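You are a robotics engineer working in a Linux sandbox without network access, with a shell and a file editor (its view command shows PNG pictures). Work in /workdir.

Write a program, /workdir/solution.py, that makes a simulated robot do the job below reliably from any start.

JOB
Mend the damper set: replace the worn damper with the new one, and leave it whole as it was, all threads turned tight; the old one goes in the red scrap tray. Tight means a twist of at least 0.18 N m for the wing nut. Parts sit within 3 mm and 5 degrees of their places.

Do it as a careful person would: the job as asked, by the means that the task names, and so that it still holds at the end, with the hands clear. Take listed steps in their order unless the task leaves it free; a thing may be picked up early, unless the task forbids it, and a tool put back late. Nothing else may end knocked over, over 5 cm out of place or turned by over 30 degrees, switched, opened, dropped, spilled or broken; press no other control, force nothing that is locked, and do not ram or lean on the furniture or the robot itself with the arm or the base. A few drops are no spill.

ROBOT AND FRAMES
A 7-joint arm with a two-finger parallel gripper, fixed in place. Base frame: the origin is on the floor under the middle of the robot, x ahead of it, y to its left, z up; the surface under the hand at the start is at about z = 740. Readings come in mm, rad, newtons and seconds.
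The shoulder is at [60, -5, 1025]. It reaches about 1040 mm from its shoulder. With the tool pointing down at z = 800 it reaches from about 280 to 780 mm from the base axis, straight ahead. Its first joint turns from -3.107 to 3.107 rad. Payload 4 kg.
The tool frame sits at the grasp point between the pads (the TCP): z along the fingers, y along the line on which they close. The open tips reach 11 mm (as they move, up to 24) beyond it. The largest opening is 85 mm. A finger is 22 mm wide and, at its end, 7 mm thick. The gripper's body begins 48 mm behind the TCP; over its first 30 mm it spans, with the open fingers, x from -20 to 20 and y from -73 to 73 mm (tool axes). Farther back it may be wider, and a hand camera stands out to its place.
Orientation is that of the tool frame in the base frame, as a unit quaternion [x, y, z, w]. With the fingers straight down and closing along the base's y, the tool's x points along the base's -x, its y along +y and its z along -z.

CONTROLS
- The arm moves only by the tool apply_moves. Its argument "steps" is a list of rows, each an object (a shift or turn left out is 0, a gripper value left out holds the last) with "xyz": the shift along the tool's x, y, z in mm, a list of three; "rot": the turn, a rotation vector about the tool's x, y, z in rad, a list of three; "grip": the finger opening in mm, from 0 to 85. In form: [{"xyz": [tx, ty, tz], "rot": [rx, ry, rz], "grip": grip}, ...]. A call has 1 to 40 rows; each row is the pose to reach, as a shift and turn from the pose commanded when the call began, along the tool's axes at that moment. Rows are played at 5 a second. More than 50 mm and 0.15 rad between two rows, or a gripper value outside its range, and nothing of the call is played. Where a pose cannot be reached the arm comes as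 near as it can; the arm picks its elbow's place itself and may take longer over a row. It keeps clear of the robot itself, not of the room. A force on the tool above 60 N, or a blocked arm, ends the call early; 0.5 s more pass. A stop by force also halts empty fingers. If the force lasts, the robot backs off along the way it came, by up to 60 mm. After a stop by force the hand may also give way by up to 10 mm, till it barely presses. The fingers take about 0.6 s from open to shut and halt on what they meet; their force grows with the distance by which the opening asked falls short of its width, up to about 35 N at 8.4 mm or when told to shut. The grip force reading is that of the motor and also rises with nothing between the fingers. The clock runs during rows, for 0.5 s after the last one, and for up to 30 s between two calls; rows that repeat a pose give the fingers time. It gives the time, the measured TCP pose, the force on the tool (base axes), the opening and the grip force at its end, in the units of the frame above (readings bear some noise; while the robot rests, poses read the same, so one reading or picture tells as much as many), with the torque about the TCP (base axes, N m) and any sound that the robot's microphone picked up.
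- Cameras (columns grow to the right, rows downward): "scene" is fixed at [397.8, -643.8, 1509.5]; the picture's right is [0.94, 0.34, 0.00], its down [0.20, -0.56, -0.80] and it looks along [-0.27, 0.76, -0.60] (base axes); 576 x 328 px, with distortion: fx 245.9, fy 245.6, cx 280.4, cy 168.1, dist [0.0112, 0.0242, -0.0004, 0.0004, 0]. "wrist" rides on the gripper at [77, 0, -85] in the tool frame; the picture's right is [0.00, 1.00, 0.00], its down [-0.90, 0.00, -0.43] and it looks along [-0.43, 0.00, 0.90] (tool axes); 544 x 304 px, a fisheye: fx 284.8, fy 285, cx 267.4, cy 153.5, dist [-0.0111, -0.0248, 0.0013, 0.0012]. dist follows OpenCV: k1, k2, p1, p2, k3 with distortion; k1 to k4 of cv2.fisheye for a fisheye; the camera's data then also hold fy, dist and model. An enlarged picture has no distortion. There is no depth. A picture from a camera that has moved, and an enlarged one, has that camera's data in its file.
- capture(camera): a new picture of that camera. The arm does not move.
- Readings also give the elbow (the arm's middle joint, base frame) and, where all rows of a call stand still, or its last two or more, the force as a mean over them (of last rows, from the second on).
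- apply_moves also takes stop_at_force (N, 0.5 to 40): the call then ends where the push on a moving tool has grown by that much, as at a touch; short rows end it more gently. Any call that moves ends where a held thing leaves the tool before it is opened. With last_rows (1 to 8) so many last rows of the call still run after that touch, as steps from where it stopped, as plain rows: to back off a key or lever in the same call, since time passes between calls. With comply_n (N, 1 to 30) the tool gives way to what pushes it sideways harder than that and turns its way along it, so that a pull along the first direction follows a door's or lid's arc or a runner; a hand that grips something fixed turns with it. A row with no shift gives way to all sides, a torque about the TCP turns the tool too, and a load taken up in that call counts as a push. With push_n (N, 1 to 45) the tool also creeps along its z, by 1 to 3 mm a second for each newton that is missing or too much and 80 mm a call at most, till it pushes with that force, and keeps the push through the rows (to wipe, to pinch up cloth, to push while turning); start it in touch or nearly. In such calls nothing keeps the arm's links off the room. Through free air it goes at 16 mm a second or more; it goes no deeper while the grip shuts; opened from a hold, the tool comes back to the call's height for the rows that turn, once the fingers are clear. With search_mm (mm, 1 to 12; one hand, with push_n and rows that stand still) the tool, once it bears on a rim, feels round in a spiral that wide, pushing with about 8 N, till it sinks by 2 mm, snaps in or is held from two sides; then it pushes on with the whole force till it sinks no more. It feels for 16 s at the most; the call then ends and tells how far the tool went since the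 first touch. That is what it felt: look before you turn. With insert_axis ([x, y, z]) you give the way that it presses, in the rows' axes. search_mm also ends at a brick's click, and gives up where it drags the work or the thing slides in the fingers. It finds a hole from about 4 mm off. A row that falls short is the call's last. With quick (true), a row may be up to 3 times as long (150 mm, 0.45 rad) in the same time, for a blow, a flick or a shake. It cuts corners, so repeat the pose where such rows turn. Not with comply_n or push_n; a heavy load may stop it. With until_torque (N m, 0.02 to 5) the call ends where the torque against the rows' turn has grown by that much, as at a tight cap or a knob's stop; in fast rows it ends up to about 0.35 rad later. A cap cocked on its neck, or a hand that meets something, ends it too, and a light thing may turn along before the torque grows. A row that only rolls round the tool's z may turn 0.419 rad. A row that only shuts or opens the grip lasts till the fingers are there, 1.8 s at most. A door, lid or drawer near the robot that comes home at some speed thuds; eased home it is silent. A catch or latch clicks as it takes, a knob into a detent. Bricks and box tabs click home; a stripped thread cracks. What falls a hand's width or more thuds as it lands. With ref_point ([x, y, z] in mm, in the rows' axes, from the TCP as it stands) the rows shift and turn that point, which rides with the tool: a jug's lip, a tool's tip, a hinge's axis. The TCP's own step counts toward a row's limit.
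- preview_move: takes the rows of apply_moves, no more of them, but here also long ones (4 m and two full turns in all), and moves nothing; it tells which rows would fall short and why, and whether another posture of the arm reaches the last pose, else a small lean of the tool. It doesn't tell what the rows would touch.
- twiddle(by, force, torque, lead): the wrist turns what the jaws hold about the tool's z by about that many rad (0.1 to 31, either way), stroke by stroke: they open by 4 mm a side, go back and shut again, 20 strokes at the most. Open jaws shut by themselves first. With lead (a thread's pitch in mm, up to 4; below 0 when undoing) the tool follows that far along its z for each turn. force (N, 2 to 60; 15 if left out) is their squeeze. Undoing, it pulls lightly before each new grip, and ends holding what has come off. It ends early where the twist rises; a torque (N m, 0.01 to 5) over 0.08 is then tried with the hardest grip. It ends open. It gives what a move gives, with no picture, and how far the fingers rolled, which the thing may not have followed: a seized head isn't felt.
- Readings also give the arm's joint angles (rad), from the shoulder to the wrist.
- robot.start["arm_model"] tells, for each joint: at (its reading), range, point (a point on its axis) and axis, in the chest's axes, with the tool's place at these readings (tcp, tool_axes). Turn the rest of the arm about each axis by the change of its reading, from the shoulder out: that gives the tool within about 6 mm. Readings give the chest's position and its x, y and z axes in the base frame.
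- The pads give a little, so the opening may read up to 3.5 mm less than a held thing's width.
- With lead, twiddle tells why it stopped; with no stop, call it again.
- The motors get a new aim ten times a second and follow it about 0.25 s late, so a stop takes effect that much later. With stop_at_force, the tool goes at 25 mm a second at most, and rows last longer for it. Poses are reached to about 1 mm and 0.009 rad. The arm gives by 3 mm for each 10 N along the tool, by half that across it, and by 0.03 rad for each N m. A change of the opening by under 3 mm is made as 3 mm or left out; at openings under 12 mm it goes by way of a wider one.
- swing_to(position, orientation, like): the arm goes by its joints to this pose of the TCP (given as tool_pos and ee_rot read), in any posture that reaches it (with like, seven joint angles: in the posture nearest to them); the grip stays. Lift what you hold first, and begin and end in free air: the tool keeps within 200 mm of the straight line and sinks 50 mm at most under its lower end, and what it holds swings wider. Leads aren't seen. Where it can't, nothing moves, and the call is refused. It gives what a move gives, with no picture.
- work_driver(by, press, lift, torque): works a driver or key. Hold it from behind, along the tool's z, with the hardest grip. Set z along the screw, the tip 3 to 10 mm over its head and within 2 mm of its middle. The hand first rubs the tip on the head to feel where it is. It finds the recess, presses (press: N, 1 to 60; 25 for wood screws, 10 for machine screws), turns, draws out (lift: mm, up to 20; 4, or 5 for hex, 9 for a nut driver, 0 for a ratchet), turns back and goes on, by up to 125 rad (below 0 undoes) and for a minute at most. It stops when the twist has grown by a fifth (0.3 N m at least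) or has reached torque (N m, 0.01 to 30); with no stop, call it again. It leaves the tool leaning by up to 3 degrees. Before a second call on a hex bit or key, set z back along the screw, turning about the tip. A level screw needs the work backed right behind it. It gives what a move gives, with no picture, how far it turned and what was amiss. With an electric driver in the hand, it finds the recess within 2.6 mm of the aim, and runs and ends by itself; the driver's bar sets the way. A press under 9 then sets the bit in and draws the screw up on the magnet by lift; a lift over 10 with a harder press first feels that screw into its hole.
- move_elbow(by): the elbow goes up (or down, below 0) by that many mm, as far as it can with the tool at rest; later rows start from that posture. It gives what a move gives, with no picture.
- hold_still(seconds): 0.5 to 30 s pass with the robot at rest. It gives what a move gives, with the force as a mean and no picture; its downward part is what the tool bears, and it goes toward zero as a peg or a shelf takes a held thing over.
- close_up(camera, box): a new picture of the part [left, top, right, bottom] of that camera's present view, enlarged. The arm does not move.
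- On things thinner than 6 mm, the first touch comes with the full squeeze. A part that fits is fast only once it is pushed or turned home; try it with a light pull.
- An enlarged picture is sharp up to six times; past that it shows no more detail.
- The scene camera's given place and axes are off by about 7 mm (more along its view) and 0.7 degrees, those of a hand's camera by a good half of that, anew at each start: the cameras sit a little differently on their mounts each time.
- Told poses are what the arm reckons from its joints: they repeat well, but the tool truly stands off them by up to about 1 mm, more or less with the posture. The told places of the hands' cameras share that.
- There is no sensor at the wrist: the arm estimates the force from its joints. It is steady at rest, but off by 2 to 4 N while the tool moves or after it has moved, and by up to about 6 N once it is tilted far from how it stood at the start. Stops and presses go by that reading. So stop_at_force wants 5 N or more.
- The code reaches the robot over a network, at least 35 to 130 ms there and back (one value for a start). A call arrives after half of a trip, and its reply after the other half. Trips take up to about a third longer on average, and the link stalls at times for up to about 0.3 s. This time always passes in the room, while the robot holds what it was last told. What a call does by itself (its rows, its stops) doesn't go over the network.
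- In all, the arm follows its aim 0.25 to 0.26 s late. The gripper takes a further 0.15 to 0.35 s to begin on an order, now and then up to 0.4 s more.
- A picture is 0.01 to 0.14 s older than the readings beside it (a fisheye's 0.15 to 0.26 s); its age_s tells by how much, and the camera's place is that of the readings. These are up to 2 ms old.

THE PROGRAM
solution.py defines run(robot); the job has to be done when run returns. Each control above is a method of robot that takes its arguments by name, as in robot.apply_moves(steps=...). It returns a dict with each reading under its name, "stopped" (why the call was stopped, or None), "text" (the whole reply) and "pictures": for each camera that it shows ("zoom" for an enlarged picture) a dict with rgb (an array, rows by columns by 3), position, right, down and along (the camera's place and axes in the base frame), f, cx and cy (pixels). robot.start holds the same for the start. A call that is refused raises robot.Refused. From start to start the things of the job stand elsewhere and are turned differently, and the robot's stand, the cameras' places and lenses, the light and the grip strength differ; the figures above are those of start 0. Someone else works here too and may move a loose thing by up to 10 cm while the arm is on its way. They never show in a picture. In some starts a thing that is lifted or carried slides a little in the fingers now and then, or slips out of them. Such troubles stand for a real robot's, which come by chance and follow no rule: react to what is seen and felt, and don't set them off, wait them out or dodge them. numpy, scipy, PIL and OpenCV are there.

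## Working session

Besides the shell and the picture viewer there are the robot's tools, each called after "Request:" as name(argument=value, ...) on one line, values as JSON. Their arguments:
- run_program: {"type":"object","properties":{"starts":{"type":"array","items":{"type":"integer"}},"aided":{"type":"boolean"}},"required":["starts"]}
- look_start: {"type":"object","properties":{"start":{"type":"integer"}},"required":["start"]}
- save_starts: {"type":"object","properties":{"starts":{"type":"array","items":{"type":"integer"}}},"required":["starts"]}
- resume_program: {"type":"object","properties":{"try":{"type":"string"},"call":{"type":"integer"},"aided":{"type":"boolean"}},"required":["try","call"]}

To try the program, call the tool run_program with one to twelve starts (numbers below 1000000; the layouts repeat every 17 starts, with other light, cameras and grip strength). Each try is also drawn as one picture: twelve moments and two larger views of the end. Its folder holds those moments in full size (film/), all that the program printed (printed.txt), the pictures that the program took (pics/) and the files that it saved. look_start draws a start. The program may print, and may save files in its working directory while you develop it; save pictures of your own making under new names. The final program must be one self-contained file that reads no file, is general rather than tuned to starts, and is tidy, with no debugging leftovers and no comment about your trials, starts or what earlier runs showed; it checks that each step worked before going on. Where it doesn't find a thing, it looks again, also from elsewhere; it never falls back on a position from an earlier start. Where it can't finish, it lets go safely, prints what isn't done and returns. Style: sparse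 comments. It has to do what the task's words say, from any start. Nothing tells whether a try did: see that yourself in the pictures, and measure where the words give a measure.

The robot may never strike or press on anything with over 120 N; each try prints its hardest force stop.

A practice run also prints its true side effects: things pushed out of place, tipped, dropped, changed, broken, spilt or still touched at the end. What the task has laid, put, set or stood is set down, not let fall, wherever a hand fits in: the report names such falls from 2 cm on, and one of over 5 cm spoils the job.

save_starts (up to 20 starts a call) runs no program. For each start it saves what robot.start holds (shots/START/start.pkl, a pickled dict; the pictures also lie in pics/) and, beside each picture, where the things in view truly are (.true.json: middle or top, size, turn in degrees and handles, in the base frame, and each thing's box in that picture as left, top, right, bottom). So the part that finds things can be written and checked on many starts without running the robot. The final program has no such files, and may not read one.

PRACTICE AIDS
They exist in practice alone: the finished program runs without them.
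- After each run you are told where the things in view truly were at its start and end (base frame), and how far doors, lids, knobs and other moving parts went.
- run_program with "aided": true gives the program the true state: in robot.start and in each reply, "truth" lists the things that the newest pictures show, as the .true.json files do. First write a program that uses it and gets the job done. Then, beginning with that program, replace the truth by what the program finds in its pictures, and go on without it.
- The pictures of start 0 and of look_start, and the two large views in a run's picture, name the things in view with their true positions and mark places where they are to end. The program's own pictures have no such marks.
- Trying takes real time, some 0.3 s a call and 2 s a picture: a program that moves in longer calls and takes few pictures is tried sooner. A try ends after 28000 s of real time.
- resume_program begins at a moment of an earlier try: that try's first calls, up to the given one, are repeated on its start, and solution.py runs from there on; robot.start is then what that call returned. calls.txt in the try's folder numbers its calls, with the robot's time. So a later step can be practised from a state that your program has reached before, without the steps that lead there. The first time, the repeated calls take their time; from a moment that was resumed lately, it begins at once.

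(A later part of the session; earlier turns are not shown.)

```bash
cd /workdir && ls -la . src dev && cat build.sh && cat src/a_head.py src/b_shape.py src/c_vision.py
```

```text
.:
total 72
drwxr-xr-x  8 agent agent  4096 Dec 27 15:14 .
drwxr-xr-x 22 root  root   4096 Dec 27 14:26 ..
-rwxr-xr-x  1 agent agent    42 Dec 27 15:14 build.sh
drwxr-xr-x  2 agent agent  4096 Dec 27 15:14 dev
drwxr-xr-x  2 agent agent  4096 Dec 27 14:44 pics
drwxr-xr-x 18 agent agent  4096 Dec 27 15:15 runs
drwxr-xr-x 39 agent agent  4096 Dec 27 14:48 shots
-rw-r--r--  1 agent agent 29173 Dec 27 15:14 solution.py
drwxr-xr-x  2 agent agent  4096 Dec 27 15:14 src
drwxr-xr-x  3 agent agent  4096 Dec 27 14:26 start0
-rw-r--r--  1 agent agent  1138 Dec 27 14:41 summ.py

dev:
total 56
drwxr-xr-x 2 agent agent 4096 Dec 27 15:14 .
drwxr-xr-x 8 agent agent 4096 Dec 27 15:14 ..
-rw-r--r-- 1 agent agent 1223 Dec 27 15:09 D.pkl
-rw-r--r-- 1 agent agent 1506 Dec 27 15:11 D2.pkl
-rw-r--r-- 1 agent agent 6555 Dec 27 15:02 base.py
-rw-r--r-- 1 agent agent  531 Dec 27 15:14 dbg.py
-rw-r--r-- 1 agent agent 1330 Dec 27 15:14 e1.py
-rw-r--r-- 1 agent agent 1493 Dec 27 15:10 m2.py
-rw-r--r-- 1 agent agent 2020 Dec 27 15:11 m3.py
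-rw-r--r-- 1 agent agent 4580 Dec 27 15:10 measure.py
-rw-r--r-- 1 agent agent  460 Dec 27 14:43 mont.py
-rw-r--r-- 1 agent agent  189 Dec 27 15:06 tri.py

src:
total 44
drwxr-xr-x 2 agent agent 4096 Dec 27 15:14 .
drwxr-xr-x 8 agent agent 4096 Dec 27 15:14 ..
-rw-r--r-- 1 agent agent 1402 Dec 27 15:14 a_head.py
-rw-r--r-- 1 agent agent 4736 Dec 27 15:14 b_shape.py
-rw-r--r-- 1 agent agent 7424 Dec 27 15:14 c_vision.py
-rw-r--r-- 1 agent agent 3943 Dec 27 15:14 d_models.py
-rw-r--r-- 1 agent agent 9807 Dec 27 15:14 f_arm.py
#!/bin/sh
cat src/*.py "$@" > solution.py
"""Replaces the worn damper of the damper set.

Lengths are in mm, angles in rad. A pose is a pair (position, rotation matrix).
"""
from functools import lru_cache

import cv2
import numpy as np
from scipy.spatial.transform import Rotation

PI = np.pi
EX, EY, EZ = np.eye(3)
TABLE = 740.0


class Trouble(Exception):
    """A step that cannot be finished."""


class Lost(Trouble):
    """The thing in hand has left the fingers."""


def vec(*v):
    return np.array(v, float)


def norm(v):
    return np.linalg.norm(v, axis=-1)


def unit(v):
    return v / np.maximum(norm(v), 1e-9)[..., None]


def turn(w):
    return cv2.Rodrigues(np.asarray(w, float))[0]


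def rotvec(R):
    return Rotation.from_matrix(R).as_rotvec()


def wrap(a, period=2 * PI):
    return (a + period / 2) % period - period / 2


def heading(v):
    return float(np.arctan2(v[1], v[0]))


def put(pose, points):
    return points @ pose[1].T + pose[0]


def chain(a, b):
    return put(a, b[0]), a[1] @ b[1]


def inverse(pose):
    return -pose[0] @ pose[1], pose[1].T


def nudge(pose, x):
    return pose[0] + x[:3], turn(x[3:6]) @ pose[1]


def raised(pose, dz):
    return pose[0] + dz * EZ, pose[1]


def pointing(yaw, tilt=0.0):
    """Tool axes with the camera on the side `yaw`; a tilt swings the fingers that way and lifts the camera."""
    return turn(yaw * EZ) @ turn(-tilt * EY) @ np.diag([1.0, -1.0, -1.0])


# ---------------------------------------------------------------- shapes

class Shape:
    """A union of convex prisms, with samples along the edges that show in pictures."""

    def __init__(self, step=2.0):
        self.step = step
        self.solids = []
        self.rows = []

    def _edge(self, points, tangent, n1, n2, radius=0.0, outline=False):
        for p, t in zip(points, np.broadcast_to(tangent, points.shape)):
            self.rows.append(np.r_[p, t, n1, n2, radius, outline])

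    def _spread(self, a, b):
        n = max(1, int(norm(b - a) / self.step + 0.37))
        return a + np.outer((np.arange(n) + 0.5) / n, b - a)

    def prism(self, polygon, lo, hi, axes=np.eye(3), origin=0.0, edges=True, rounded=()):
        """A counter-clockwise polygon in the first two axes, drawn out along the third."""
        polygon = np.array(polygon, float)
        low, high = (np.c_[polygon, np.full(len(polygon), w)] @ axes + origin for w in (lo, hi))
        side = unit(np.roll(polygon, -1, 0) - polygon)
        out = np.c_[side[:, 1], -side[:, 0], 0 * side[:, 0]] @ axes
        normals = np.vstack([out, -axes[2], axes[2]])
        offsets = (normals * np.vstack([low, low[0], high[0]])).sum(1)
        self.solids.append((normals, offsets, np.vstack([low, high])))
        for i in range(len(polygon) if edges else 0):
            j = (i + 1) % len(polygon)
            for ring, cap in ((low, -axes[2]), (high, axes[2])):
                self._edge(self._spread(ring[i], ring[j]), unit(ring[j] - ring[i]), out[i], cap)
            self._edge(self._spread(low[i], high[i]), axes[2], out[i - 1], out[i], outline=i in rounded)

    def box(self, x, y, z, edges=True):
        self.prism([(x[0], y[0]), (x[1], y[0]), (x[1], y[1]), (x[0], y[1])], *z, edges=edges)

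    def rod(self, a, b, radius, edges=True):
        a, b = vec(*a), vec(*b)
        w = unit(b - a)
        u = unit(np.cross(w, np.eye(3)[np.argmin(abs(w))]))
        angles = np.arange(10) * PI / 5
        circle = radius * np.c_[np.cos(angles), np.sin(angles)]
        self.prism(circle, 0, norm(b - a), np.array([u, np.cross(w, u), w]), a, edges=False)
        for r in (radius, -radius) if edges else ():
            self._edge(self._spread(a, b), w, 0 * w, 0 * w, r)

    def ring(self, centre, radius, facing=1, wall=0):
        """A level circle; wall is +1 for the rim of a rod, -1 for the rim of a hole."""
        for a in np.linspace(0, 2 * PI, max(16, int(2 * PI * radius / self.step + 0.37)), endpoint=False):
            out = vec(np.cos(a), np.sin(a), 0)
            self._edge((centre + radius * out)[None], np.cross(EZ, out), facing * EZ, out if wall > 0 else facing * EZ)

    def mark(self, a, b):
        """A short edge that shows from every side."""
        for point in (a, (a + b) / 2, b):
            self._edge(point[None], unit(b - a), 0 * a, 0 * a, 1e-3)

    def add(self, other, pose, edges=True):
        p, R = pose
        for normals, offsets, corners in other.solids:
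            self.solids.append((normals @ R.T, offsets + normals @ R.T @ p, put(pose, corners)))
        for row in other.rows if edges else ():
            self.rows.append(np.r_[put(pose, row[:3]), (row[3:12].reshape(3, 3) @ R.T).ravel(), row[12:]])
        return self

    def done(self):
        rows = np.array(self.rows).reshape(-1, 14)
        self.points, self.tangents, self.n1, self.n2 = (rows[:, i:i + 3] for i in (0, 3, 6, 9))
        self.radii, self.outline = rows[:, 12], rows[:, 13] > 0
        self.corners = np.vstack([solid[2] for solid in self.solids])
        return self

    def samples(self, eye, which=slice(None)):
        points = self.points[which]
        return points + self.radii[which, None] * unit(np.cross(self.tangents[which], points - eye))

    def facing(self, eye):
        view = unit(eye - self.points)
        a, b = (view * self.n1).sum(1), (view * self.n2).sum(1)
        crease = np.where(self.outline, a * b < 0, np.maximum(a, b) > 0.06)
        return np.where(self.radii != 0, abs((view * self.tangents).sum(1)) < 0.97, crease)

    def hides(self, eye, points, grow=-0.12):
        hidden = np.zeros(len(points), bool)
        rays = points - eye
        for normals, offsets, _ in self.solids:
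            rate = rays @ normals.T
            t = (offsets + grow - normals @ eye) / np.where(abs(rate) < 1e-9, 1e-9, rate)
            inward = rate <= -1e-9
            hidden |= np.where(inward, t, 0).max(1) < np.where(inward, 1, t).min(1).clip(None, 1)
        return hidden

    def gap(self, points):
        """A lower bound on each point's distance from the shape; negative inside."""
        return np.min([(points @ normals.T - offsets).max(1) for normals, offsets, _ in self.solids], 0)


# ---------------------------------------------------------------- pictures

CAMERA_AXES = np.array([[0, 1, 0], [-0.9026, 0, -0.4305], [-0.4305, 0, 0.9026]]).T
CAMERA_AXES = Rotation.from_matrix(CAMERA_AXES).as_matrix()
CAMERA_PLACE = vec(77, 0, -84)
MOUNT_SPREAD = vec(4, 4, 4, 0.008, 0.008, 0.008, 0.003)


class Shot:
    """A picture with its camera. A hand camera's mount is corrected by the shared array `mount`."""

    def __init__(self, picture, tool_pos=None, opening=85.0, mount=None):
        self.rgb = picture["rgb"]
        self.size = vec(*self.rgb.shape[1::-1])
        self.focal = vec(picture["f"], picture.get("fy", picture["f"]))
        self.centre = vec(picture["cx"], picture["cy"])
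        self.lens, self.dist = picture.get("model"), picture.get("dist")
        axes = Rotation.from_matrix(np.array([picture[k] for k in ("right", "down", "along")]).T).as_matrix()
        self.fixed = vec(*picture["position"]), axes
        self.tool = None if tool_pos is None else (vec(*tool_pos), axes @ CAMERA_AXES.T)
        self.opening = round(opening)
        self.mount = np.zeros(7) if mount is None else mount
        self.tone = cv2.GaussianBlur(np.sqrt(self.rgb.astype(np.float32) + 6) * 16, (0, 0), 0.8)

    def camera(self, mount=None, tool=None):
        if self.tool is None:
            return self.fixed
        mount = self.mount if mount is None else mount
        return chain(tool or self.tool, nudge((CAMERA_PLACE, CAMERA_AXES), mount))

    @property
    def eye(self):
        return self.camera()[0]

    def project(self, points, mount=None, tool=None):
        eye, axes = self.camera(mount, tool)
        local = (points - eye) @ axes
        flat = local[..., :2] / np.maximum(local[..., 2:], 1e-3)
        if self.lens:
            r = np.maximum(norm(flat), 1e-9)[..., None]
            k = self.dist
            if self.lens == "fisheye":
                a = np.arctan(r)
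                flat = flat * a / r * (1 + a ** 2 * (k[0] + a ** 2 * (k[1] + a ** 2 * (k[2] + a ** 2 * k[3]))))
            else:
                flat = flat * (1 + k[0] * r ** 2 + k[1] * r ** 4)
        return self.centre + flat * self.focal * (1 + (self.mount if mount is None else mount)[6])

    def inside(self, uv, margin=2):
        return ((uv > margin) & (uv < self.size - 1 - margin)).all(-1)

    def sees(self, points, margin=2):
        """Which points are in the picture and not behind the fingers."""
        flat = points.reshape(-1, 3)
        seen = self.inside(self.project(flat), margin)
        if self.tool is not None:
            back = inverse(self.tool)
            seen[seen] = ~fingers(self.opening).hides(put(back, self.eye), put(back, flat[seen]), 1.0)
        return seen.reshape(points.shape[:-1])


def lookup(image, uv):
    flat = uv.reshape(-1, 2).astype(np.float32)
    count = len(flat)
    grid = np.resize(flat, (count // 1024 + 1, 1024, 2)) if count else np.zeros((1, 1024, 2), np.float32)
    values = cv2.remap(image, grid, None, cv2.INTER_LINEAR, borderMode=cv2.BORDER_REPLICATE)
    return values.reshape((-1,) + image.shape[2:])[:count].reshape(uv.shape[:-1] + image.shape[2:])


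def visible_edges(shot, shape, pose, others=()):
    eye = put(inverse(pose), shot.eye)
    which = np.flatnonzero(shape.facing(eye))
    which = which[shot.sees(put(pose, shape.samples(eye, which)), 4)]
    local = shape.samples(eye, which)
    hidden = shape.hides(eye, local)
    for other, other_pose in others:
        back = inverse(other_pose)
        hidden |= other.hides(put(back, shot.eye), put(back, put(pose, local)), 0.5)
    return which[~hidden], local[~hidden]


def match_edges(shot, shape, pose, reach, others=()):
    """Finds each visible edge sample in the picture, within about `reach` mm of where it should be."""
    which, local = visible_edges(shot, shape, pose, others)
    points = put(pose, local)
    uv = shot.project(points)
    along = unit(shot.project(points + 0.1 * shape.tangents[which] @ pose[1].T) - uv)
    across = along[:, ::-1] * [1, -1]
    scale = shot.focal[0] / norm(points - shot.eye)
    sigma = np.maximum(reach * scale / 2, 0.9)
    span = int(2.5 * sigma.max(initial=1)) + 3
    steps = np.arange(-span, span + 1)
    line = uv[:, None] + steps[:, None] * across[:, None]
    smear = np.clip(0.25 * scale, 0.7, 2.0)[:, None, None] * along[:, None]
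    profile = np.mean([lookup(shot.tone, line + k * smear) for k in range(-2, 3)], 0)
    slope = norm(np.gradient(profile, axis=1))
    middle = slope[:, 1:-1]
    peak = (middle >= slope[:, :-2]) & (middle > slope[:, 2:]) & (middle > 2.5)
    merit = peak * np.minimum(middle, 20) * np.exp(-0.5 * (steps[1:-1] / sigma[:, None]) ** 2)
    best, rows = merit.argmax(1), np.arange(len(uv))
    a, b, c = (slope[rows, best + k] for k in range(3))
    shift = steps[best + 1] + 0.5 * (a - c) / np.minimum(a - 2 * b + c, -1e-6)
    found = (merit[rows, best] > 0) & (abs(shift) < 2.5 * sigma)
    return dict(which=which[found], local=local[found], uv=(uv + shift[:, None] * across)[found],
                across=across[found], weight=np.minimum(b / 10, 1)[found], sigma=sigma[found],
                scale=scale[found], shift=shift[found], tried=len(uv))


def agreement(matches):
    """The share of edge samples that have an edge right where they should."""
    close = sum((abs(m["shift"]) < np.maximum(0.25 * m["scale"], 0.8)).sum() for m in matches)
    return close / max(sum(m["tried"] for m in matches), 20)


def fit(shots, shape, pose, spread, reaches, others=(), calibrate=False, play=0.25):
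    """Aligns a shape with the edges in the shots and returns its pose and their agreement.

    spread is how far the pose may be off (3 shifts, 3 turns); play is the arm's error from shot to shot.
    """
    mount = shots[0].mount
    wobble = np.tile(vec(1, 1, 1, 0.002, 0.002, 0.002) * (play if len(shots) > 1 else 1e-4), len(shots))
    prior = np.r_[spread, MOUNT_SPREAD if calibrate else np.full(7, 1e-6), wobble]
    x = np.zeros(len(prior))
    x[6:13] = mount
    aim = np.zeros(len(prior))
    aim[6:13] = 0 if calibrate else mount
    tools = [shot.tool for shot in shots]

    def residual(i, m, y):
        tool = tools[i] and nudge(tools[i], y[13 + 6 * i:])
        uv = shots[i].project(put(nudge(pose, y), m["local"]), y[6:13], tool)
        return ((uv - m["uv"]) * m["across"]).sum(1)

    def match(reach):
        for i, shot in enumerate(shots):
            shot.tool = tools[i] and nudge(tools[i], x[13 + 6 * i:])
        return [match_edges(shot, shape, nudge(pose, x), reach, others) for shot in shots]

    for reach in reaches:
        matches = match(reach)
        for _ in range(3):
            H, g = np.diag(prior ** -2.0), (x - aim) / prior ** 2
            for i, m in enumerate(matches):
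                free = np.r_[0:13 if calibrate else 6, 13 + 6 * i:19 + 6 * i]
                r = residual(i, m, x)
                J = np.array([residual(i, m, x + 1e-5 * (np.arange(len(x)) == k)) - r for k in free]).T / 1e-5
                w = m["weight"] / (1 + (r / (0.6 * m["sigma"])) ** 2) / (1.5 * m["sigma"]) ** 2
                H[np.ix_(free, free)] += J.T @ (w[:, None] * J)
                g[free] += J.T @ (w * r)
            x -= np.linalg.solve(H, g)
        if calibrate:
            mount[:] = x[6:13]
    score = agreement(match(0.3))
    for shot, tool in zip(shots, tools):
        shot.tool = tool
    return nudge(pose, x), score
```

```bash
cd /workdir && cat src/d_models.py src/f_arm.py dev/dbg.py dev/e1.py dev/mont.py
```

```text
# ---------------------------------------------------------------- the parts
# The set's frame lies on the table under the rail's middle, with y along the rail.
# A damper's frame lies between the ends of its head, z up, with the wire on its -y side.

SIDE_VIEW, END_VIEW = np.array([EX, EZ, -EY]), np.array([EY, EZ, EX])
SLOTS = [(vec(0, -68.6 + 29 * i, 84.6), np.eye(3)) for i in range(6)]
WIRE_TIP = vec(0, -13.5, -57.3)
GUIDE_TOP, RAIL_SEAT, RAIL_TOP, STUD_TOP, STUD_Y = 57.5, 100.0, 116.0, 122.0, 108.0
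DAMPER_WIDTH, RAIL_WIDTH, NUT_WIDTH = 54.0, 18.0, 14.0


def damper_shape(step):
    shape = Shape(step)
    outline = [(-27, -3.3), (27, -3.3), (27, 3.2), (19.7, 8.6), (7.9, 11), (-7.9, 11), (-19.7, 8.6), (-27, 3.2)]
    shape.prism(outline, -5.9, 5.9, SIDE_VIEW, rounded=(3, 4, 5, 6))
    for x in ((7.8, 26.9), (-26.9, -7.8)):
        shape.prism([(-5.9, -3.3), (-5.9, -5.2), (-0.9, -16.5), (0.9, -16.5), (5.9, -5.2), (5.9, -3.3)], *x, END_VIEW)
    shape.rod((0, -5.9, 3.9), (0, -11.5, 3.9), 1.1)
    shape.rod((0, -11.5, 3.9), (0, -13.5, 1.9), 1.1, False)
    shape.rod((0, -13.5, 1.9), WIRE_TIP, 1.1)
    shape.mark(WIRE_TIP - 0.4 * EX, WIRE_TIP + 0.4 * EX)
    return shape.done()


def nut_shape():
    shape = Shape(0.8)
    shape.rod((0, 0, 0), (0, 0, 9), 7)
    for z, facing in ((9, 1), (0, -1)):
        shape.ring(z * EZ, 7, facing, wall=1)
        shape.ring(z * EZ, 3.13, facing)
    for s in (1, -1):
        shape.prism([(7, 0), (16, 8.9), (15.6, 17.9), (9.1, 17.9), (5.2, 9)], -1.57, 1.57, SIDE_VIEW * [[s], [1], [s]])
    return shape.done()


def rail_shape():
    shape = Shape(2.5)
    shape.box((-8.9, 8.9), (-120.9, 120.9), (4.1, 16))
    shape.box((-8, 8), (-89.5, 89.5), (0, 4.1), False)
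    shape.step = 0.7
    for y in (STUD_Y, -STUD_Y):
        shape.ring(vec(0, y, 16), 3.4)
        shape.ring(vec(0, y, 4.1), 3.4, -1)
    return shape.done()


def frame_shape(fine=True):
    shape = Shape(4.0)
    shape.box((-103, 103), (-135, 135), (0, 12.3))
    shape.box((-11, 11), (-99.5, 99.5), (44.5, GUIDE_TOP), fine)
    shape.box((-11, 11), (-99.5, 99.5), (12.3, 44.5), False) if not fine else None
    for s in (1, -1):
        shape.box(sorted((s * 78.8, s * 100)), (-104, 104), (12.3, 67.8))
        shape.rod((0, s * STUD_Y, 12.3), (0, s * STUD_Y, 104), 6.9)
        shape.rod((0, s * STUD_Y, 104), (0, s * STUD_Y, STUD_TOP - 2), 2.85, fine)
        shape.rod((0, s * STUD_Y, STUD_TOP - 2), (0, s * STUD_Y, STUD_TOP), 1.95, False)
        if fine:
            shape.ring(vec(0, s * STUD_Y, 104), 6.9, wall=1)
            shape.ring(vec(0, s * STUD_Y, STUD_TOP), 1.95, wall=1)
    for (_, y, _), _ in SLOTS if fine else ():
        shape.ring(vec(0, y + WIRE_TIP[1], GUIDE_TOP), 5.15)
        for side in (y - 4.5, y + 4.5):
            shape.rod((-91, side, 72.9), (91, side, 72.9), 1.4)
            for x in (-94.3, 94.3):
                shape.rod((x, side, 67.8), (x, side, 79), 2.6)
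                shape.ring(vec(x, side, 79), 2.6, wall=1)
    return shape


def set_shape(slots, rail, fine=True):
    shape, damper = frame_shape(fine), damper_shape(4.0)
    for i in slots:
        shape.add(damper, SLOTS[i], fine)
    if rail:
        shape.add(RAIL, (RAIL_SEAT * EZ, np.eye(3)))
    return shape.done()


def tip_reach(opening):
    return np.interp(opening, [0, 14, 30, 44, 54, 70, 85], [24, 24, 23.2, 21.6, 19.8, 16, 11])


@lru_cache(None)
def fingers(opening):
    """Generous bounds of what the fingers hide from the hand camera."""
    shape, tip, h = Shape(), tip_reach(opening), opening / 2
    for s in (1, -1):
        shape.box((-11, 11), sorted((s * (h + 0.3), s * (h + 8))), (tip - 38, tip), False)
        shape.box((-8, 8), sorted((s * (h + 7), s * (h + 17))), (tip - 38, tip - 3), False)
        shape.box((-19, 19), sorted((s * max(h - 30, 0), s * (h + 42))), (-70, tip - 40), False)
    return shape.done()


DAMPER, NUT, RAIL = damper_shape(1.2), nut_shape(), rail_shape()


# ---------------------------------------------------------------- the arm

class Kinematics:
    def __init__(self, start):
        model = start["arm_model"]
        chest = vec(*start["chest position"]), np.array(start["chest axes"], float).T
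        self.zero, self.limits = np.array(model["at"]), np.array(model["range"])
        self.points = put(chest, np.array(model["point"]))
        self.axes = unit(np.array(model["axis"]) @ chest[1].T)
        self.home = chain(chest, (vec(*model["tcp"]), Rotation.from_matrix(np.array(model["tool_axes"]).T).as_matrix()))
        self.shoulder = vec(*self.points[0][:2], self.points[1][2])
        self.hand = (self.home[0] - self.points[5]) @ self.home[1][:, 2]

    def forward(self, q):
        link, points, axes = (np.zeros(3), np.eye(3)), [], []
        for point, axis, angle in zip(self.points, self.axes, q - self.zero):
            points.append(put(link, point))
            axes.append(link[1] @ axis)
            R = turn(axis * angle)
            link = chain(link, (point - R @ point, R))
        pose = chain(link, self.home)
        return pose, np.vstack([np.cross(axes, pose[0] - points).T / 300, np.transpose(axes)])

    def track(self, pose, q, rounds=45):
        for i in range(rounds):
            (p, R), J = self.forward(q)
            error = np.r_[(pose[0] - p) / 300, rotvec(pose[1] @ R.T)]
            inv = J.T @ np.linalg.inv(J @ J.T + 3e-4 * np.eye(6))
            relax = -q * vec(0, 0, 0.3, 0, 0.04, 0, 0.02) * (i < rounds - 15)
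            step = inv @ (error - J @ relax) + relax
            q = np.clip(q + step * min(1, 0.4 / (abs(step).max() + 1e-9)), *(self.limits + [0.08, -0.08]).T)
        (p, R), _ = self.forward(q)
        return q, norm(pose[0] - p) + 100 * norm(rotvec(pose[1] @ R.T))

    def posture(self, pose):
        """Joint angles with the elbow up for this pose, or None."""
        if self.stretch(pose) > MAX_STRETCH + 2:
            return None
        for bend in (0, 1.2, -1.2):
            q, error = self.track(pose, vec(self.bearing(pose), 0.6, 0, 1.3, bend, 1.2, self.twist(pose)))
            if error < 1.5 and abs(q[2]) < 1.3:
                return q
        return None

    def bearing(self, pose):
        return heading(pose[0] - self.shoulder)

    def twist(self, pose):
        """The hand's turn from where its camera faces away from the shoulder."""
        return wrap(heading(pose[1][:, 1]) + PI / 2 - self.bearing(pose))

    def stretch(self, pose):
        return norm(pose[0] - self.hand * pose[1][:, 2] - self.shoulder)


MAX_STRETCH = 731.0


class Arm:
    def __init__(self, robot):
        self.robot = robot
        self.model = Kinematics(robot.start)
        self.mount = np.zeros(7)
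        self.held = None
        self.read(robot.start)
        self.aim = self.pose

    def read(self, reply):
        self.reply = reply
        self.pose = vec(*reply["tool_pos"]), Rotation.from_quat(reply["ee_rot"]).as_matrix()
        self.joints = vec(*reply["joint angles"])
        self.opening = reply["opening"]
        self.force, self.torque = vec(*reply["ft_force"]), vec(*reply["wrist_torque"])
        self.stopped = reply["stopped"]
        return reply

    def check_hold(self):
        if self.held and (self.opening < self.held - 4.5 or "left the" in (self.stopped or "")):
            self.held = None
            raise Lost("it slipped out of the fingers")

    def play(self, poses, **options):
        """Goes through the poses. Returns False where a force, a torque or the arm's reach ended the way."""
        for first in range(0, len(poses), 40):
            back, part = inverse(self.aim), poses[first:first + 40]
            rows = [chain(back, pose) for pose in part]
            self.read(self.robot.apply_moves(steps=[{"xyz": p.tolist(), "rot": rotvec(R).tolist()} for p, R in rows],
                                             **options))
            short = norm(self.pose[0] - part[-1][0]) > 8 or norm(rotvec(self.pose[1] @ part[-1][1].T)) > 0.06
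            self.aim = self.pose if self.stopped or short else part[-1]
            self.check_hold()
            if self.stopped or short:
                return False
        return True

    def line(self, goal, step=20.0, turn_step=0.12, **options):
        (p, R), w = self.aim, rotvec(goal[1] @ self.aim[1].T)
        n = int(max(norm(goal[0] - p) / step, norm(w) / turn_step)) + 1
        return self.play([(p + (goal[0] - p) * k / n, turn(w * k / n) @ R) for k in range(1, n + 1)], **options)

    def shift(self, offset, step=20.0, **options):
        return self.line((self.aim[0] + offset, self.aim[1]), step, **options)

    def spin(self, angle, rise=0.0, turn_step=0.4, **options):
        """Rolls the hand about its own axis; a positive angle is counter-clockwise from above."""
        n = int(abs(angle) / turn_step) + 1
        rows = [{"xyz": [0, 0, -rise * k / n], "rot": [0, 0, -angle * k / n]} for k in range(1, n + 1)]
        goal = chain(self.aim, (-rise * EZ, turn(-angle * EZ)))
        self.read(self.robot.apply_moves(steps=rows, **options))
        done = not self.stopped and norm(rotvec(self.pose[1] @ goal[1].T)) < 0.1
        self.aim = goal if done else self.pose
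        self.check_hold()
        return done

    def arc(self, start, goal):
        """Poses on a way round the shoulder that keeps the last joint within its range."""
        model = self.model
        ends = []
        for p, R in (start, goal):
            yaw = model.bearing((p, R)) + model.twist((p, R))
            ends.append(np.r_[model.bearing((p, R)), model.twist((p, R)), norm((p - model.shoulder)[:2]), p[2],
                              rotvec(turn(-yaw * EZ) @ R @ pointing(0).T)])
        change = ends[1] - ends[0]
        length = norm(vec(change[0] * max(ends[0][2], ends[1][2]), change[2], change[3]))
        n = int(max(length / (25 if self.held else 40), (abs(change[0] + change[1]) + norm(change[4:])) / 0.135)) + 1
        poses = []
        for k in range(1, n):
            bearing, twist, radius, z, *lean = ends[0] + change * k / n
            p = vec(*model.shoulder[:2], z) + radius * vec(np.cos(bearing), np.sin(bearing), 0)
            poses.append((p, turn((bearing + twist) * EZ) @ turn(lean) @ pointing(0)))
        return poses + [goal]

    def within_reach(self, pose, z):
        """The pose raised to z, or as near to z as the arm reaches."""
        while z > pose[0][2] and self.model.stretch(raised(pose, z - pose[0][2])) > MAX_STRETCH - 3:
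            z -= 1
        return raised(pose, max(z - pose[0][2], 0))

    def go(self, goal, over=0.0):
        """Moves through free air, crossing over at a height of at least `over`."""
        start, end = self.within_reach(self.aim, over), self.within_reach(goal, over)
        if start[0][2] > self.aim[0][2] + 1 and not self.line(start):
            raise Trouble("the way up is barred")
        if not self.play(self.arc(self.aim, end)):
            if self.stopped:
                raise Trouble("the hand met something on its way")
            self.swing(end)
        if end[0][2] > goal[0][2] and not self.line(goal):
            raise Trouble("the way down is barred")
        if norm(self.pose[0] - self.aim[0]) > 1.5 or norm(rotvec(self.pose[1] @ self.aim[1].T)) > 0.012:
            self.settle(goal, 1.0, 1)

    def swing(self, goal):
        q = self.model.posture(goal)
        if q is None:
            raise Trouble("a place is out of reach")
        try:
            self.read(self.robot.swing_to(position=goal[0].tolist(), like=q.tolist(),
                                          orientation=Rotation.from_matrix(goal[1]).as_quat().tolist()))
        except self.robot.Refused as refusal:
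            raise Trouble(f"the arm finds no way: {refusal}")
        self.aim = self.pose
        self.check_hold()

    def settle(self, goal, tolerance=0.3, tries=4):
        """Works off what the arm's friction leaves of the way to the goal."""
        for _ in range(tries):
            if norm(self.pose[0] - goal[0]) < tolerance and norm(rotvec(self.pose[1] @ goal[1].T)) < 0.004:
                break
            self.aim = self.pose
            self.line(goal)
        self.aim = goal

    def raise_elbow(self):
        if abs(self.joints[2]) > 0.5:
            try:
                self.read(self.robot.move_elbow(by=300))
            except self.robot.Refused:
                return
            self.check_hold()

    def grip(self, opening):
        self.held = None
        self.read(self.robot.apply_moves(steps=[{"grip": float(opening)}]))
        return self.opening

    def rest(self):
        self.read(self.robot.hold_still(seconds=0.5))
        self.check_hold()

    def snap(self, points=None, rest=True):
        """A picture from the hand: whole, or enlarged round the given points."""
        if rest:
            self.rest()
        if points is None:
            picture = self.robot.capture(camera="wrist")["pictures"]["wrist"]
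            self.lens = picture
        else:
            whole = Shot(self.lens, self.pose[0], self.opening, self.mount)
            whole.tool = self.pose
            uv = np.clip(whole.project(points), 0, whole.size - 1)
            half = np.clip(np.ptp(uv, axis=0).max() / 2, 40, 150)
            middle = np.clip((uv.min(0) + uv.max(0)) / 2, half, whole.size - half)
            box = [int(v) for v in np.r_[middle - half, middle + half]]
            picture = self.robot.close_up(camera="wrist", box=box)["pictures"]["zoom"]
        return Shot(picture, self.pose[0], self.opening, self.mount)


def viewpoint(target, distance, yaw, tilt):
    """The tool pose from which the hand camera looks straight at the target."""
    R = pointing(yaw, tilt)
    return target - R @ (CAMERA_PLACE + distance * CAMERA_AXES[:, 2]), R


import pickle, json, time, os
np.set_printoptions(suppress=True,precision=2,linewidth=200)
_n=[0]
def keep(shot,name):
    _n[0]+=1
    d=dict(shot.__dict__); d.pop('tone',None); d.pop('_maps',None); d['mount']=shot.mount.copy()
    pickle.dump(d,open(f'{_n[0]:03d}_{name}.pkl','wb'))
    return shot
def state(arm,tag):
    print(tag,'t',arm.reply['t'],'p',arm.pose[0],'err',arm.pose[0]-arm.aim[0],np.degrees(rotvec(arm.pose[1]@arm.aim[1].T)),'F',arm.force,'T',arm.torque,'g',arm.opening,'q',arm.joints,(arm.stopped or '')[:110])
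def run(robot):
    arm=Arm(robot); arm.lens=robot.start['pictures']['wrist']
    T={t['name']:t for t in robot.start['truth']}
    yaw=np.radians(T['damper rail']['yaw']+90); S=(vec(*T['damper rail']['centre'][:2],740),turn(yaw*EZ))
    json.dump(dict(S=[*S[0],yaw],T=T),open('truth.json','w'))
    for i,y in enumerate((0,220,-220)):
        g=viewpoint(put(S,vec(-70,y,0)),400,yaw,0.5)
        arm.go(g); 
        if i==0: state(arm,'first'); arm.raise_elbow()
        state(arm,'ov'); keep(arm.snap(),'ov')
        if i==0: keep(arm.snap(put(S,set_shape([],False,False).corners),False),'ovz')
    D=vec(*T['new damper']['centre'])
    for y,t in((-1.2,0.3),(1.0,0.2)):
        arm.go(viewpoint(D,260,yaw+y,t)); state(arm,'d'); keep(arm.snap(),'dw'); keep(arm.snap(D+vec(55,55,0)*[[1,1,0],[1,-1,0],[-1,1,0],[-1,-1,0]],False),'dz')
    for y,t,d in((-PI/2,-0.3,270),(-PI/2,0.3,230),(0,0.75,240),(0,0,240),(PI/2,0,240),(PI/2,.6,240)):
        g=viewpoint(put(S,vec(0,0,70)),d,yaw+y,t)
        arm.go(g); state(arm,'cal'); keep(arm.snap(put(S,vec(110,130,0)*[[1,1,0],[1,-1,0],[-1,1,0],[-1,-1,0]]+70*EZ)),'cal')
    g=(put(S,vec(0,108,160)),pointing(yaw-PI/2))
    arm.go(g); state(arm,'far'); print(arm.model.stretch(g))
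    arm.spin(PI); state(arm,'spin'); arm.spin(-PI); state(arm,'spin'); arm.raise_elbow(); state(arm,'elbow')
import sys,cv2,numpy as np
out=sys.argv[1]; cols=int(sys.argv[2]); fs=sys.argv[3:]
ims=[cv2.imread(f) for f in fs]
h=max(i.shape[0] for i in ims); w=max(i.shape[1] for i in ims)
rows=(len(ims)+cols-1)//cols
M=np.zeros((rows*h,cols*w,3),np.uint8)
for k,(im,f) in enumerate(zip(ims,fs)):
    im=im.copy(); cv2.putText(im,f.split('/')[-1][:-4],(4,14),0,0.5,(0,255,255),1)
    M[k//cols*h:k//cols*h+im.shape[0],k%cols*w:k%cols*w+im.shape[1]]=im
cv2.imwrite(out,M)
```

View /workdir/start0/pics/000_scene.png

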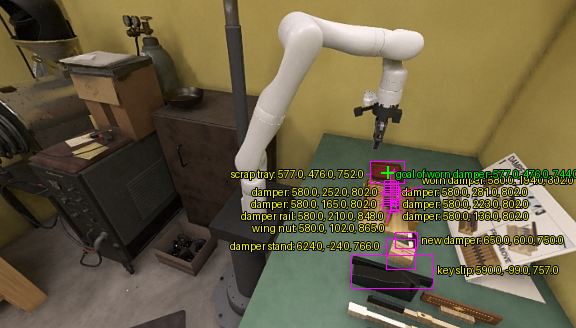

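View /workdir/start0/pics/000_wrist.png

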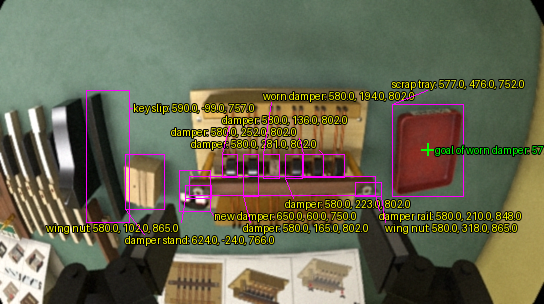

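```bash
cd /workdir && ls runs runs/011_start4 runs/011_start4/pics; cat runs/011_start4/truth.json | head -c 3000; cat dev/measure.py; nproc; free -g
```

```text
runs:
002_start1
003_start0
004_start0
006_start0
007_start0
008_start0
009_start0
010_start0
011_start10
011_start12
011_start13
011_start15
011_start16
011_start4
011_start5
011_start7

runs/011_start4:
001_ov.pkl
002_ovz.pkl
003_ov.pkl
004_ov.pkl
005_dw.pkl
006_dz.pkl
007_dw.pkl
008_dz.pkl
009_cal.pkl
010_cal.pkl
011_cal.pkl
012_cal.pkl
013_cal.pkl
014_cal.pkl
calls.txt
film
film.png
pics
printed.txt
solution.py
truth.json

runs/011_start4/pics:
000_scene.json
000_scene.png
000_wrist.json
000_wrist.png
003_wrist.json
003_wrist.png
005_zoom.json
005_zoom.png
008_wrist.json
008_wrist.png
012_wrist.json
012_wrist.png
016_wrist.json
016_wrist.png
017_zoom.json
017_zoom.png
021_wrist.json
021_wrist.png
022_zoom.json
022_zoom.png
026_zoom.json
026_zoom.png
029_zoom.json
029_zoom.png
033_zoom.json
033_zoom.png
037_zoom.json
037_zoom.png
041_zoom.json
041_zoom.png
044_zoom.json
044_zoom.png
{"S": [110.0, -630.0, 740.0, -1.5707963267948966], "T": {"damper": {"name": "damper", "centre": [36.0, -630.0, 802.0], "size": [22.0, 54.0, 69.0], "yaw": -180.0, "tilt": 0, "foot_top_z": [767.0, 836.0]}, "new damper": {"name": "new damper", "centre": [-68.0, -717.0, 750.0], "size": [22.0, 54.0, 69.0], "yaw": -49.0, "tilt": 90, "foot_top_z": [730.0, 769.0]}, "damper rail": {"name": "damper rail", "centre": [110.0, -630.0, 848.0], "size": [242.0, 18.0, 16.0], "yaw": -180.0, "tilt": 0, "foot_top_z": [840.0, 856.0]}, "wing nut": {"name": "wing nut", "centre": [2.0, -630.0, 865.0], "size": [32.0, 14.0, 18.0], "yaw": -180.0, "tilt": 0, "foot_top_z": [856.0, 874.0]}, "worn damper": {"name": "worn damper", "centre": [94.0, -630.0, 802.0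], "size": [22.0, 54.0, 69.0], "yaw": -180.0, "tilt": 0, "foot_top_z": [767.0, 836.0]}, "red scrap tray": {"name": "red scrap tray", "top": [358.0, -651.0, 744.0], "size": [120.0, 140.0], "yaw": -26.0}, "damper stand": {"name": "damper stand", "centre": [-132.0, -542.0, 766.0], "size": [54.0, 70.0, 52.0], "yaw": 157.0, "tilt": 0, "foot_top_z": [740.0, 792.0]}}}import pickle,sys
for f in('a_head','b_shape','c_vision','d_models'): exec(open(f'/workdir/src/{f}.py').read())
np.set_printoptions(suppress=True,precision=2,linewidth=160)
mount=np.zeros(7)
def load(f,opening=85):
    d=pickle.load(open(f'/workdir/runs/{f}.pkl','rb'))
    s=Shot(d,d.get('tool_pos',[0,0,0]),opening,mount); 
    s.tool=(d['position']-s.tool[1]@CAMERA_PLACE,s.tool[1]); s.name=f
    return s
def overlay(shot,items,z=1):
    im=cv2.resize(shot.rgb[...,::-1],None,fx=z,fy=z,interpolation=cv2.INTER_CUBIC)
    for shape,pose in items:
        w,l=visible_edges(shot,shape,pose,[i for i in items if i[0] is not shape])
        for u in shot.project(put(pose,l)): cv2.circle(im,tuple((((u+.5)*z-.5)*16).round().astype(int)),12,(255,255,0),-1,cv2.LINE_AA,4)
    return im
def montage(ims,cols,out):
    h=max(i.shape[0] for i in ims); w=max(i.shape[1] for i in ims); rows=(len(ims)+cols-1)//cols
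    M=np.zeros((rows*h,cols*w,3),np.uint8)
    for k,im in enumerate(ims): M[k//cols*h:k//cols*h+im.shape[0],k%cols*w:k%cols*w+im.shape[1]]=im
    cv2.imwrite(out,M)
D=dict(bx0=-103,bx1=103,by=134,bz=12,sy0=-69.5,sp=29,sg=4.6,sz=72,sr=1.5,px=92,pr=2.5,pz=80,gx=10,gy=97,gz=54,gz0=42,rr=4.5,ri=3,postr=7,studr=3,studz=123,
  hw=6,hz0=82,hz1=88,hz2=93,hz3=96,hx2=20,hx3=7,hz25=95,wo=14.5,wr=1.25,wz=89,wb=2,fx0=8,fx1=26.5,fz1=80,fz2=69,fw=5.8,fw2=0.8,tip=27,scx=62,scy=122,scr=4,scz=13)
def damper(D,step=1.5):
    globals().update({'_'+k:v for k,v in D.items()})
    s=Shape(step)
    XZ=np.array([EX,EZ,-EY]); YZ=np.array([EY,EZ,EX])
    s.prism([(-27,_hz0),(27,_hz0),(27,_hz1),(_hx2,_hz2),(_hx3,_hz3),(-_hx3,_hz3),(-_hx2,_hz2),(-27,_hz1)],-_hw,_hw,XZ,rounded=(3,4,5,6))
    for x in((_fx0,_fx1),(-_fx1,-_fx0)):
        s.prism([(-_fw,_hz0),(-_fw,_fz1),(-_fw2,_fz2),(_fw2,_fz2),(_fw,_fz1),(_fw,_hz0)],*x,YZ)
    s.rod((0,-_hw,_wz),(0,-_wo+_wb,_wz),_wr); s.rod((0,-_wo+_wb,_wz),(0,-_wo,_wz-_wb),_wr,False); s.rod((0,-_wo,_wz-_wb),(0,-_wo,_tip),_wr)
    return s.done()
def frame(D,rail=False):
    d=damper(D,3)
    s=Shape(3)
    s.box((-_bx1,_bx1),(-_by,_by),(0,_bz))
    s.box((-_gx,_gx),(-_gy,_gy),(_gz0,_gz))
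    for k in(1,-1):
        s.box(sorted((k*_gx0,k*_gx1)),(-_ggy,_ggy),(_bz,_ggz))
        s.rod((0,k*108,_bz),(0,k*108,100),_postr); s.rod((0,k*108,100),(0,k*108,_studz-1),_studr)
        if not rail: s.ring(vec(0,k*108,100),_postr,wall=1)
        for j in(1,-1): s.ring(vec(j*_scx,k*_scy,_bz+0.5),_scr)
    if rail: s.box((-9,9),(-121,121),(100,116))
    for k in(1,-1): s.rod((0,k*108,_studz-1),(0,k*108,_studz),_studt,False); s.ring(vec(0,k*108,_studz),_studt,wall=1)
    for i in range(6):
        y=_sy0+_sp*i
        for k in(1,-1):
            s.rod((-_px+3,y+k*_sg,_sz),(_px-3,y+k*_sg,_sz),_sr)
            for j in(1,-1): s.rod((j*_px,y+k*_sg,_ggz),(j*_px,y+k*_sg,_pz),_pr); s.ring(vec(j*_px,y+k*_sg,_pz),_pr,wall=1)
        s.ring(vec(0,y-_wo,_gz),_rr); s.ring(vec(0,y-_wo,_gz),_ri)
        s.add(d,(vec(0,y,0),np.eye(3)))
    return s.done()
def nut(D,step=0.8):
    globals().update({'_'+k:v for k,v in D.items()})
    s=Shape(step); s.rod((0,0,0),(0,0,_nh),_nr); s.ring(vec(0,0,_nh),_nr,wall=1); s.ring(vec(0,0,_nh),_ni); s.ring(vec(0,0,0),_nr,-1,1)
    XZ=np.array([EX,EZ,-EY])
    for k in(1,-1):
        s.prism([(_n0,_nz0),(_n1,_nz1),(_n2,_nz2),(_n3,_nz2),(_n4,_nh)],-_nt,_nt,XZ*np.array([k,1,k])[:,None])
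    return s.done()
def refine(D,groups,reach,keys,it=1):
    """groups: (shots, builder, pose)"""
    for _ in range(it):
        H=np.eye(len(keys))/3**2; g=np.zeros(len(keys))
        for shots,build,pose in groups:
            base=build(D); alt=[]
            for k in keys:
                b=build(dict(D,**{k:D[k]+1e-3}))
                if len(b.points)!=len(base.points): b=base
                alt.append(b)
            for s in shots:
                m=match_edges(s,base,pose,reach); eye=put(inverse(pose),s.eye)
                res=lambda b:((s.project(put(pose,b.samples(eye,m['which'])))-m['uv'])*m['across']).sum(1)
                r=res(base); J=np.array([(res(b)-r)/1e-3 for b in alt]).T
                w=m['weight']/(1+(r/(.6*m['sigma']))**2)/m['sigma']**2
                H+=J.T@(w[:,None]*J); g+=J.T@(w*r)
        for k,d in zip(keys,np.linalg.solve(H,g)): D[k]-=d
if __name__=='__main__':
    pose=(vec(580,210,740),np.eye(3))
    shots=[load('010_start0/'+n) for n in('s1_0','s2_0','s3_0','s4_0','s5_0')]
    F=frame(D)
    pose,sc=fit(shots,F,pose,[.01,.01,.01,1e-5,1e-5,1e-5],[6,6,5,4,4,3,3],calibrate=True); print(pose[0],sc,mount)
    montage([overlay(s,[(F,pose)]) for s in shots],3,'/workdir/pics/a.png')
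2
               total        used        free      shared  buff/cache   available
Mem:               3           0           3           0           0           3
Swap:              0           0           0
```

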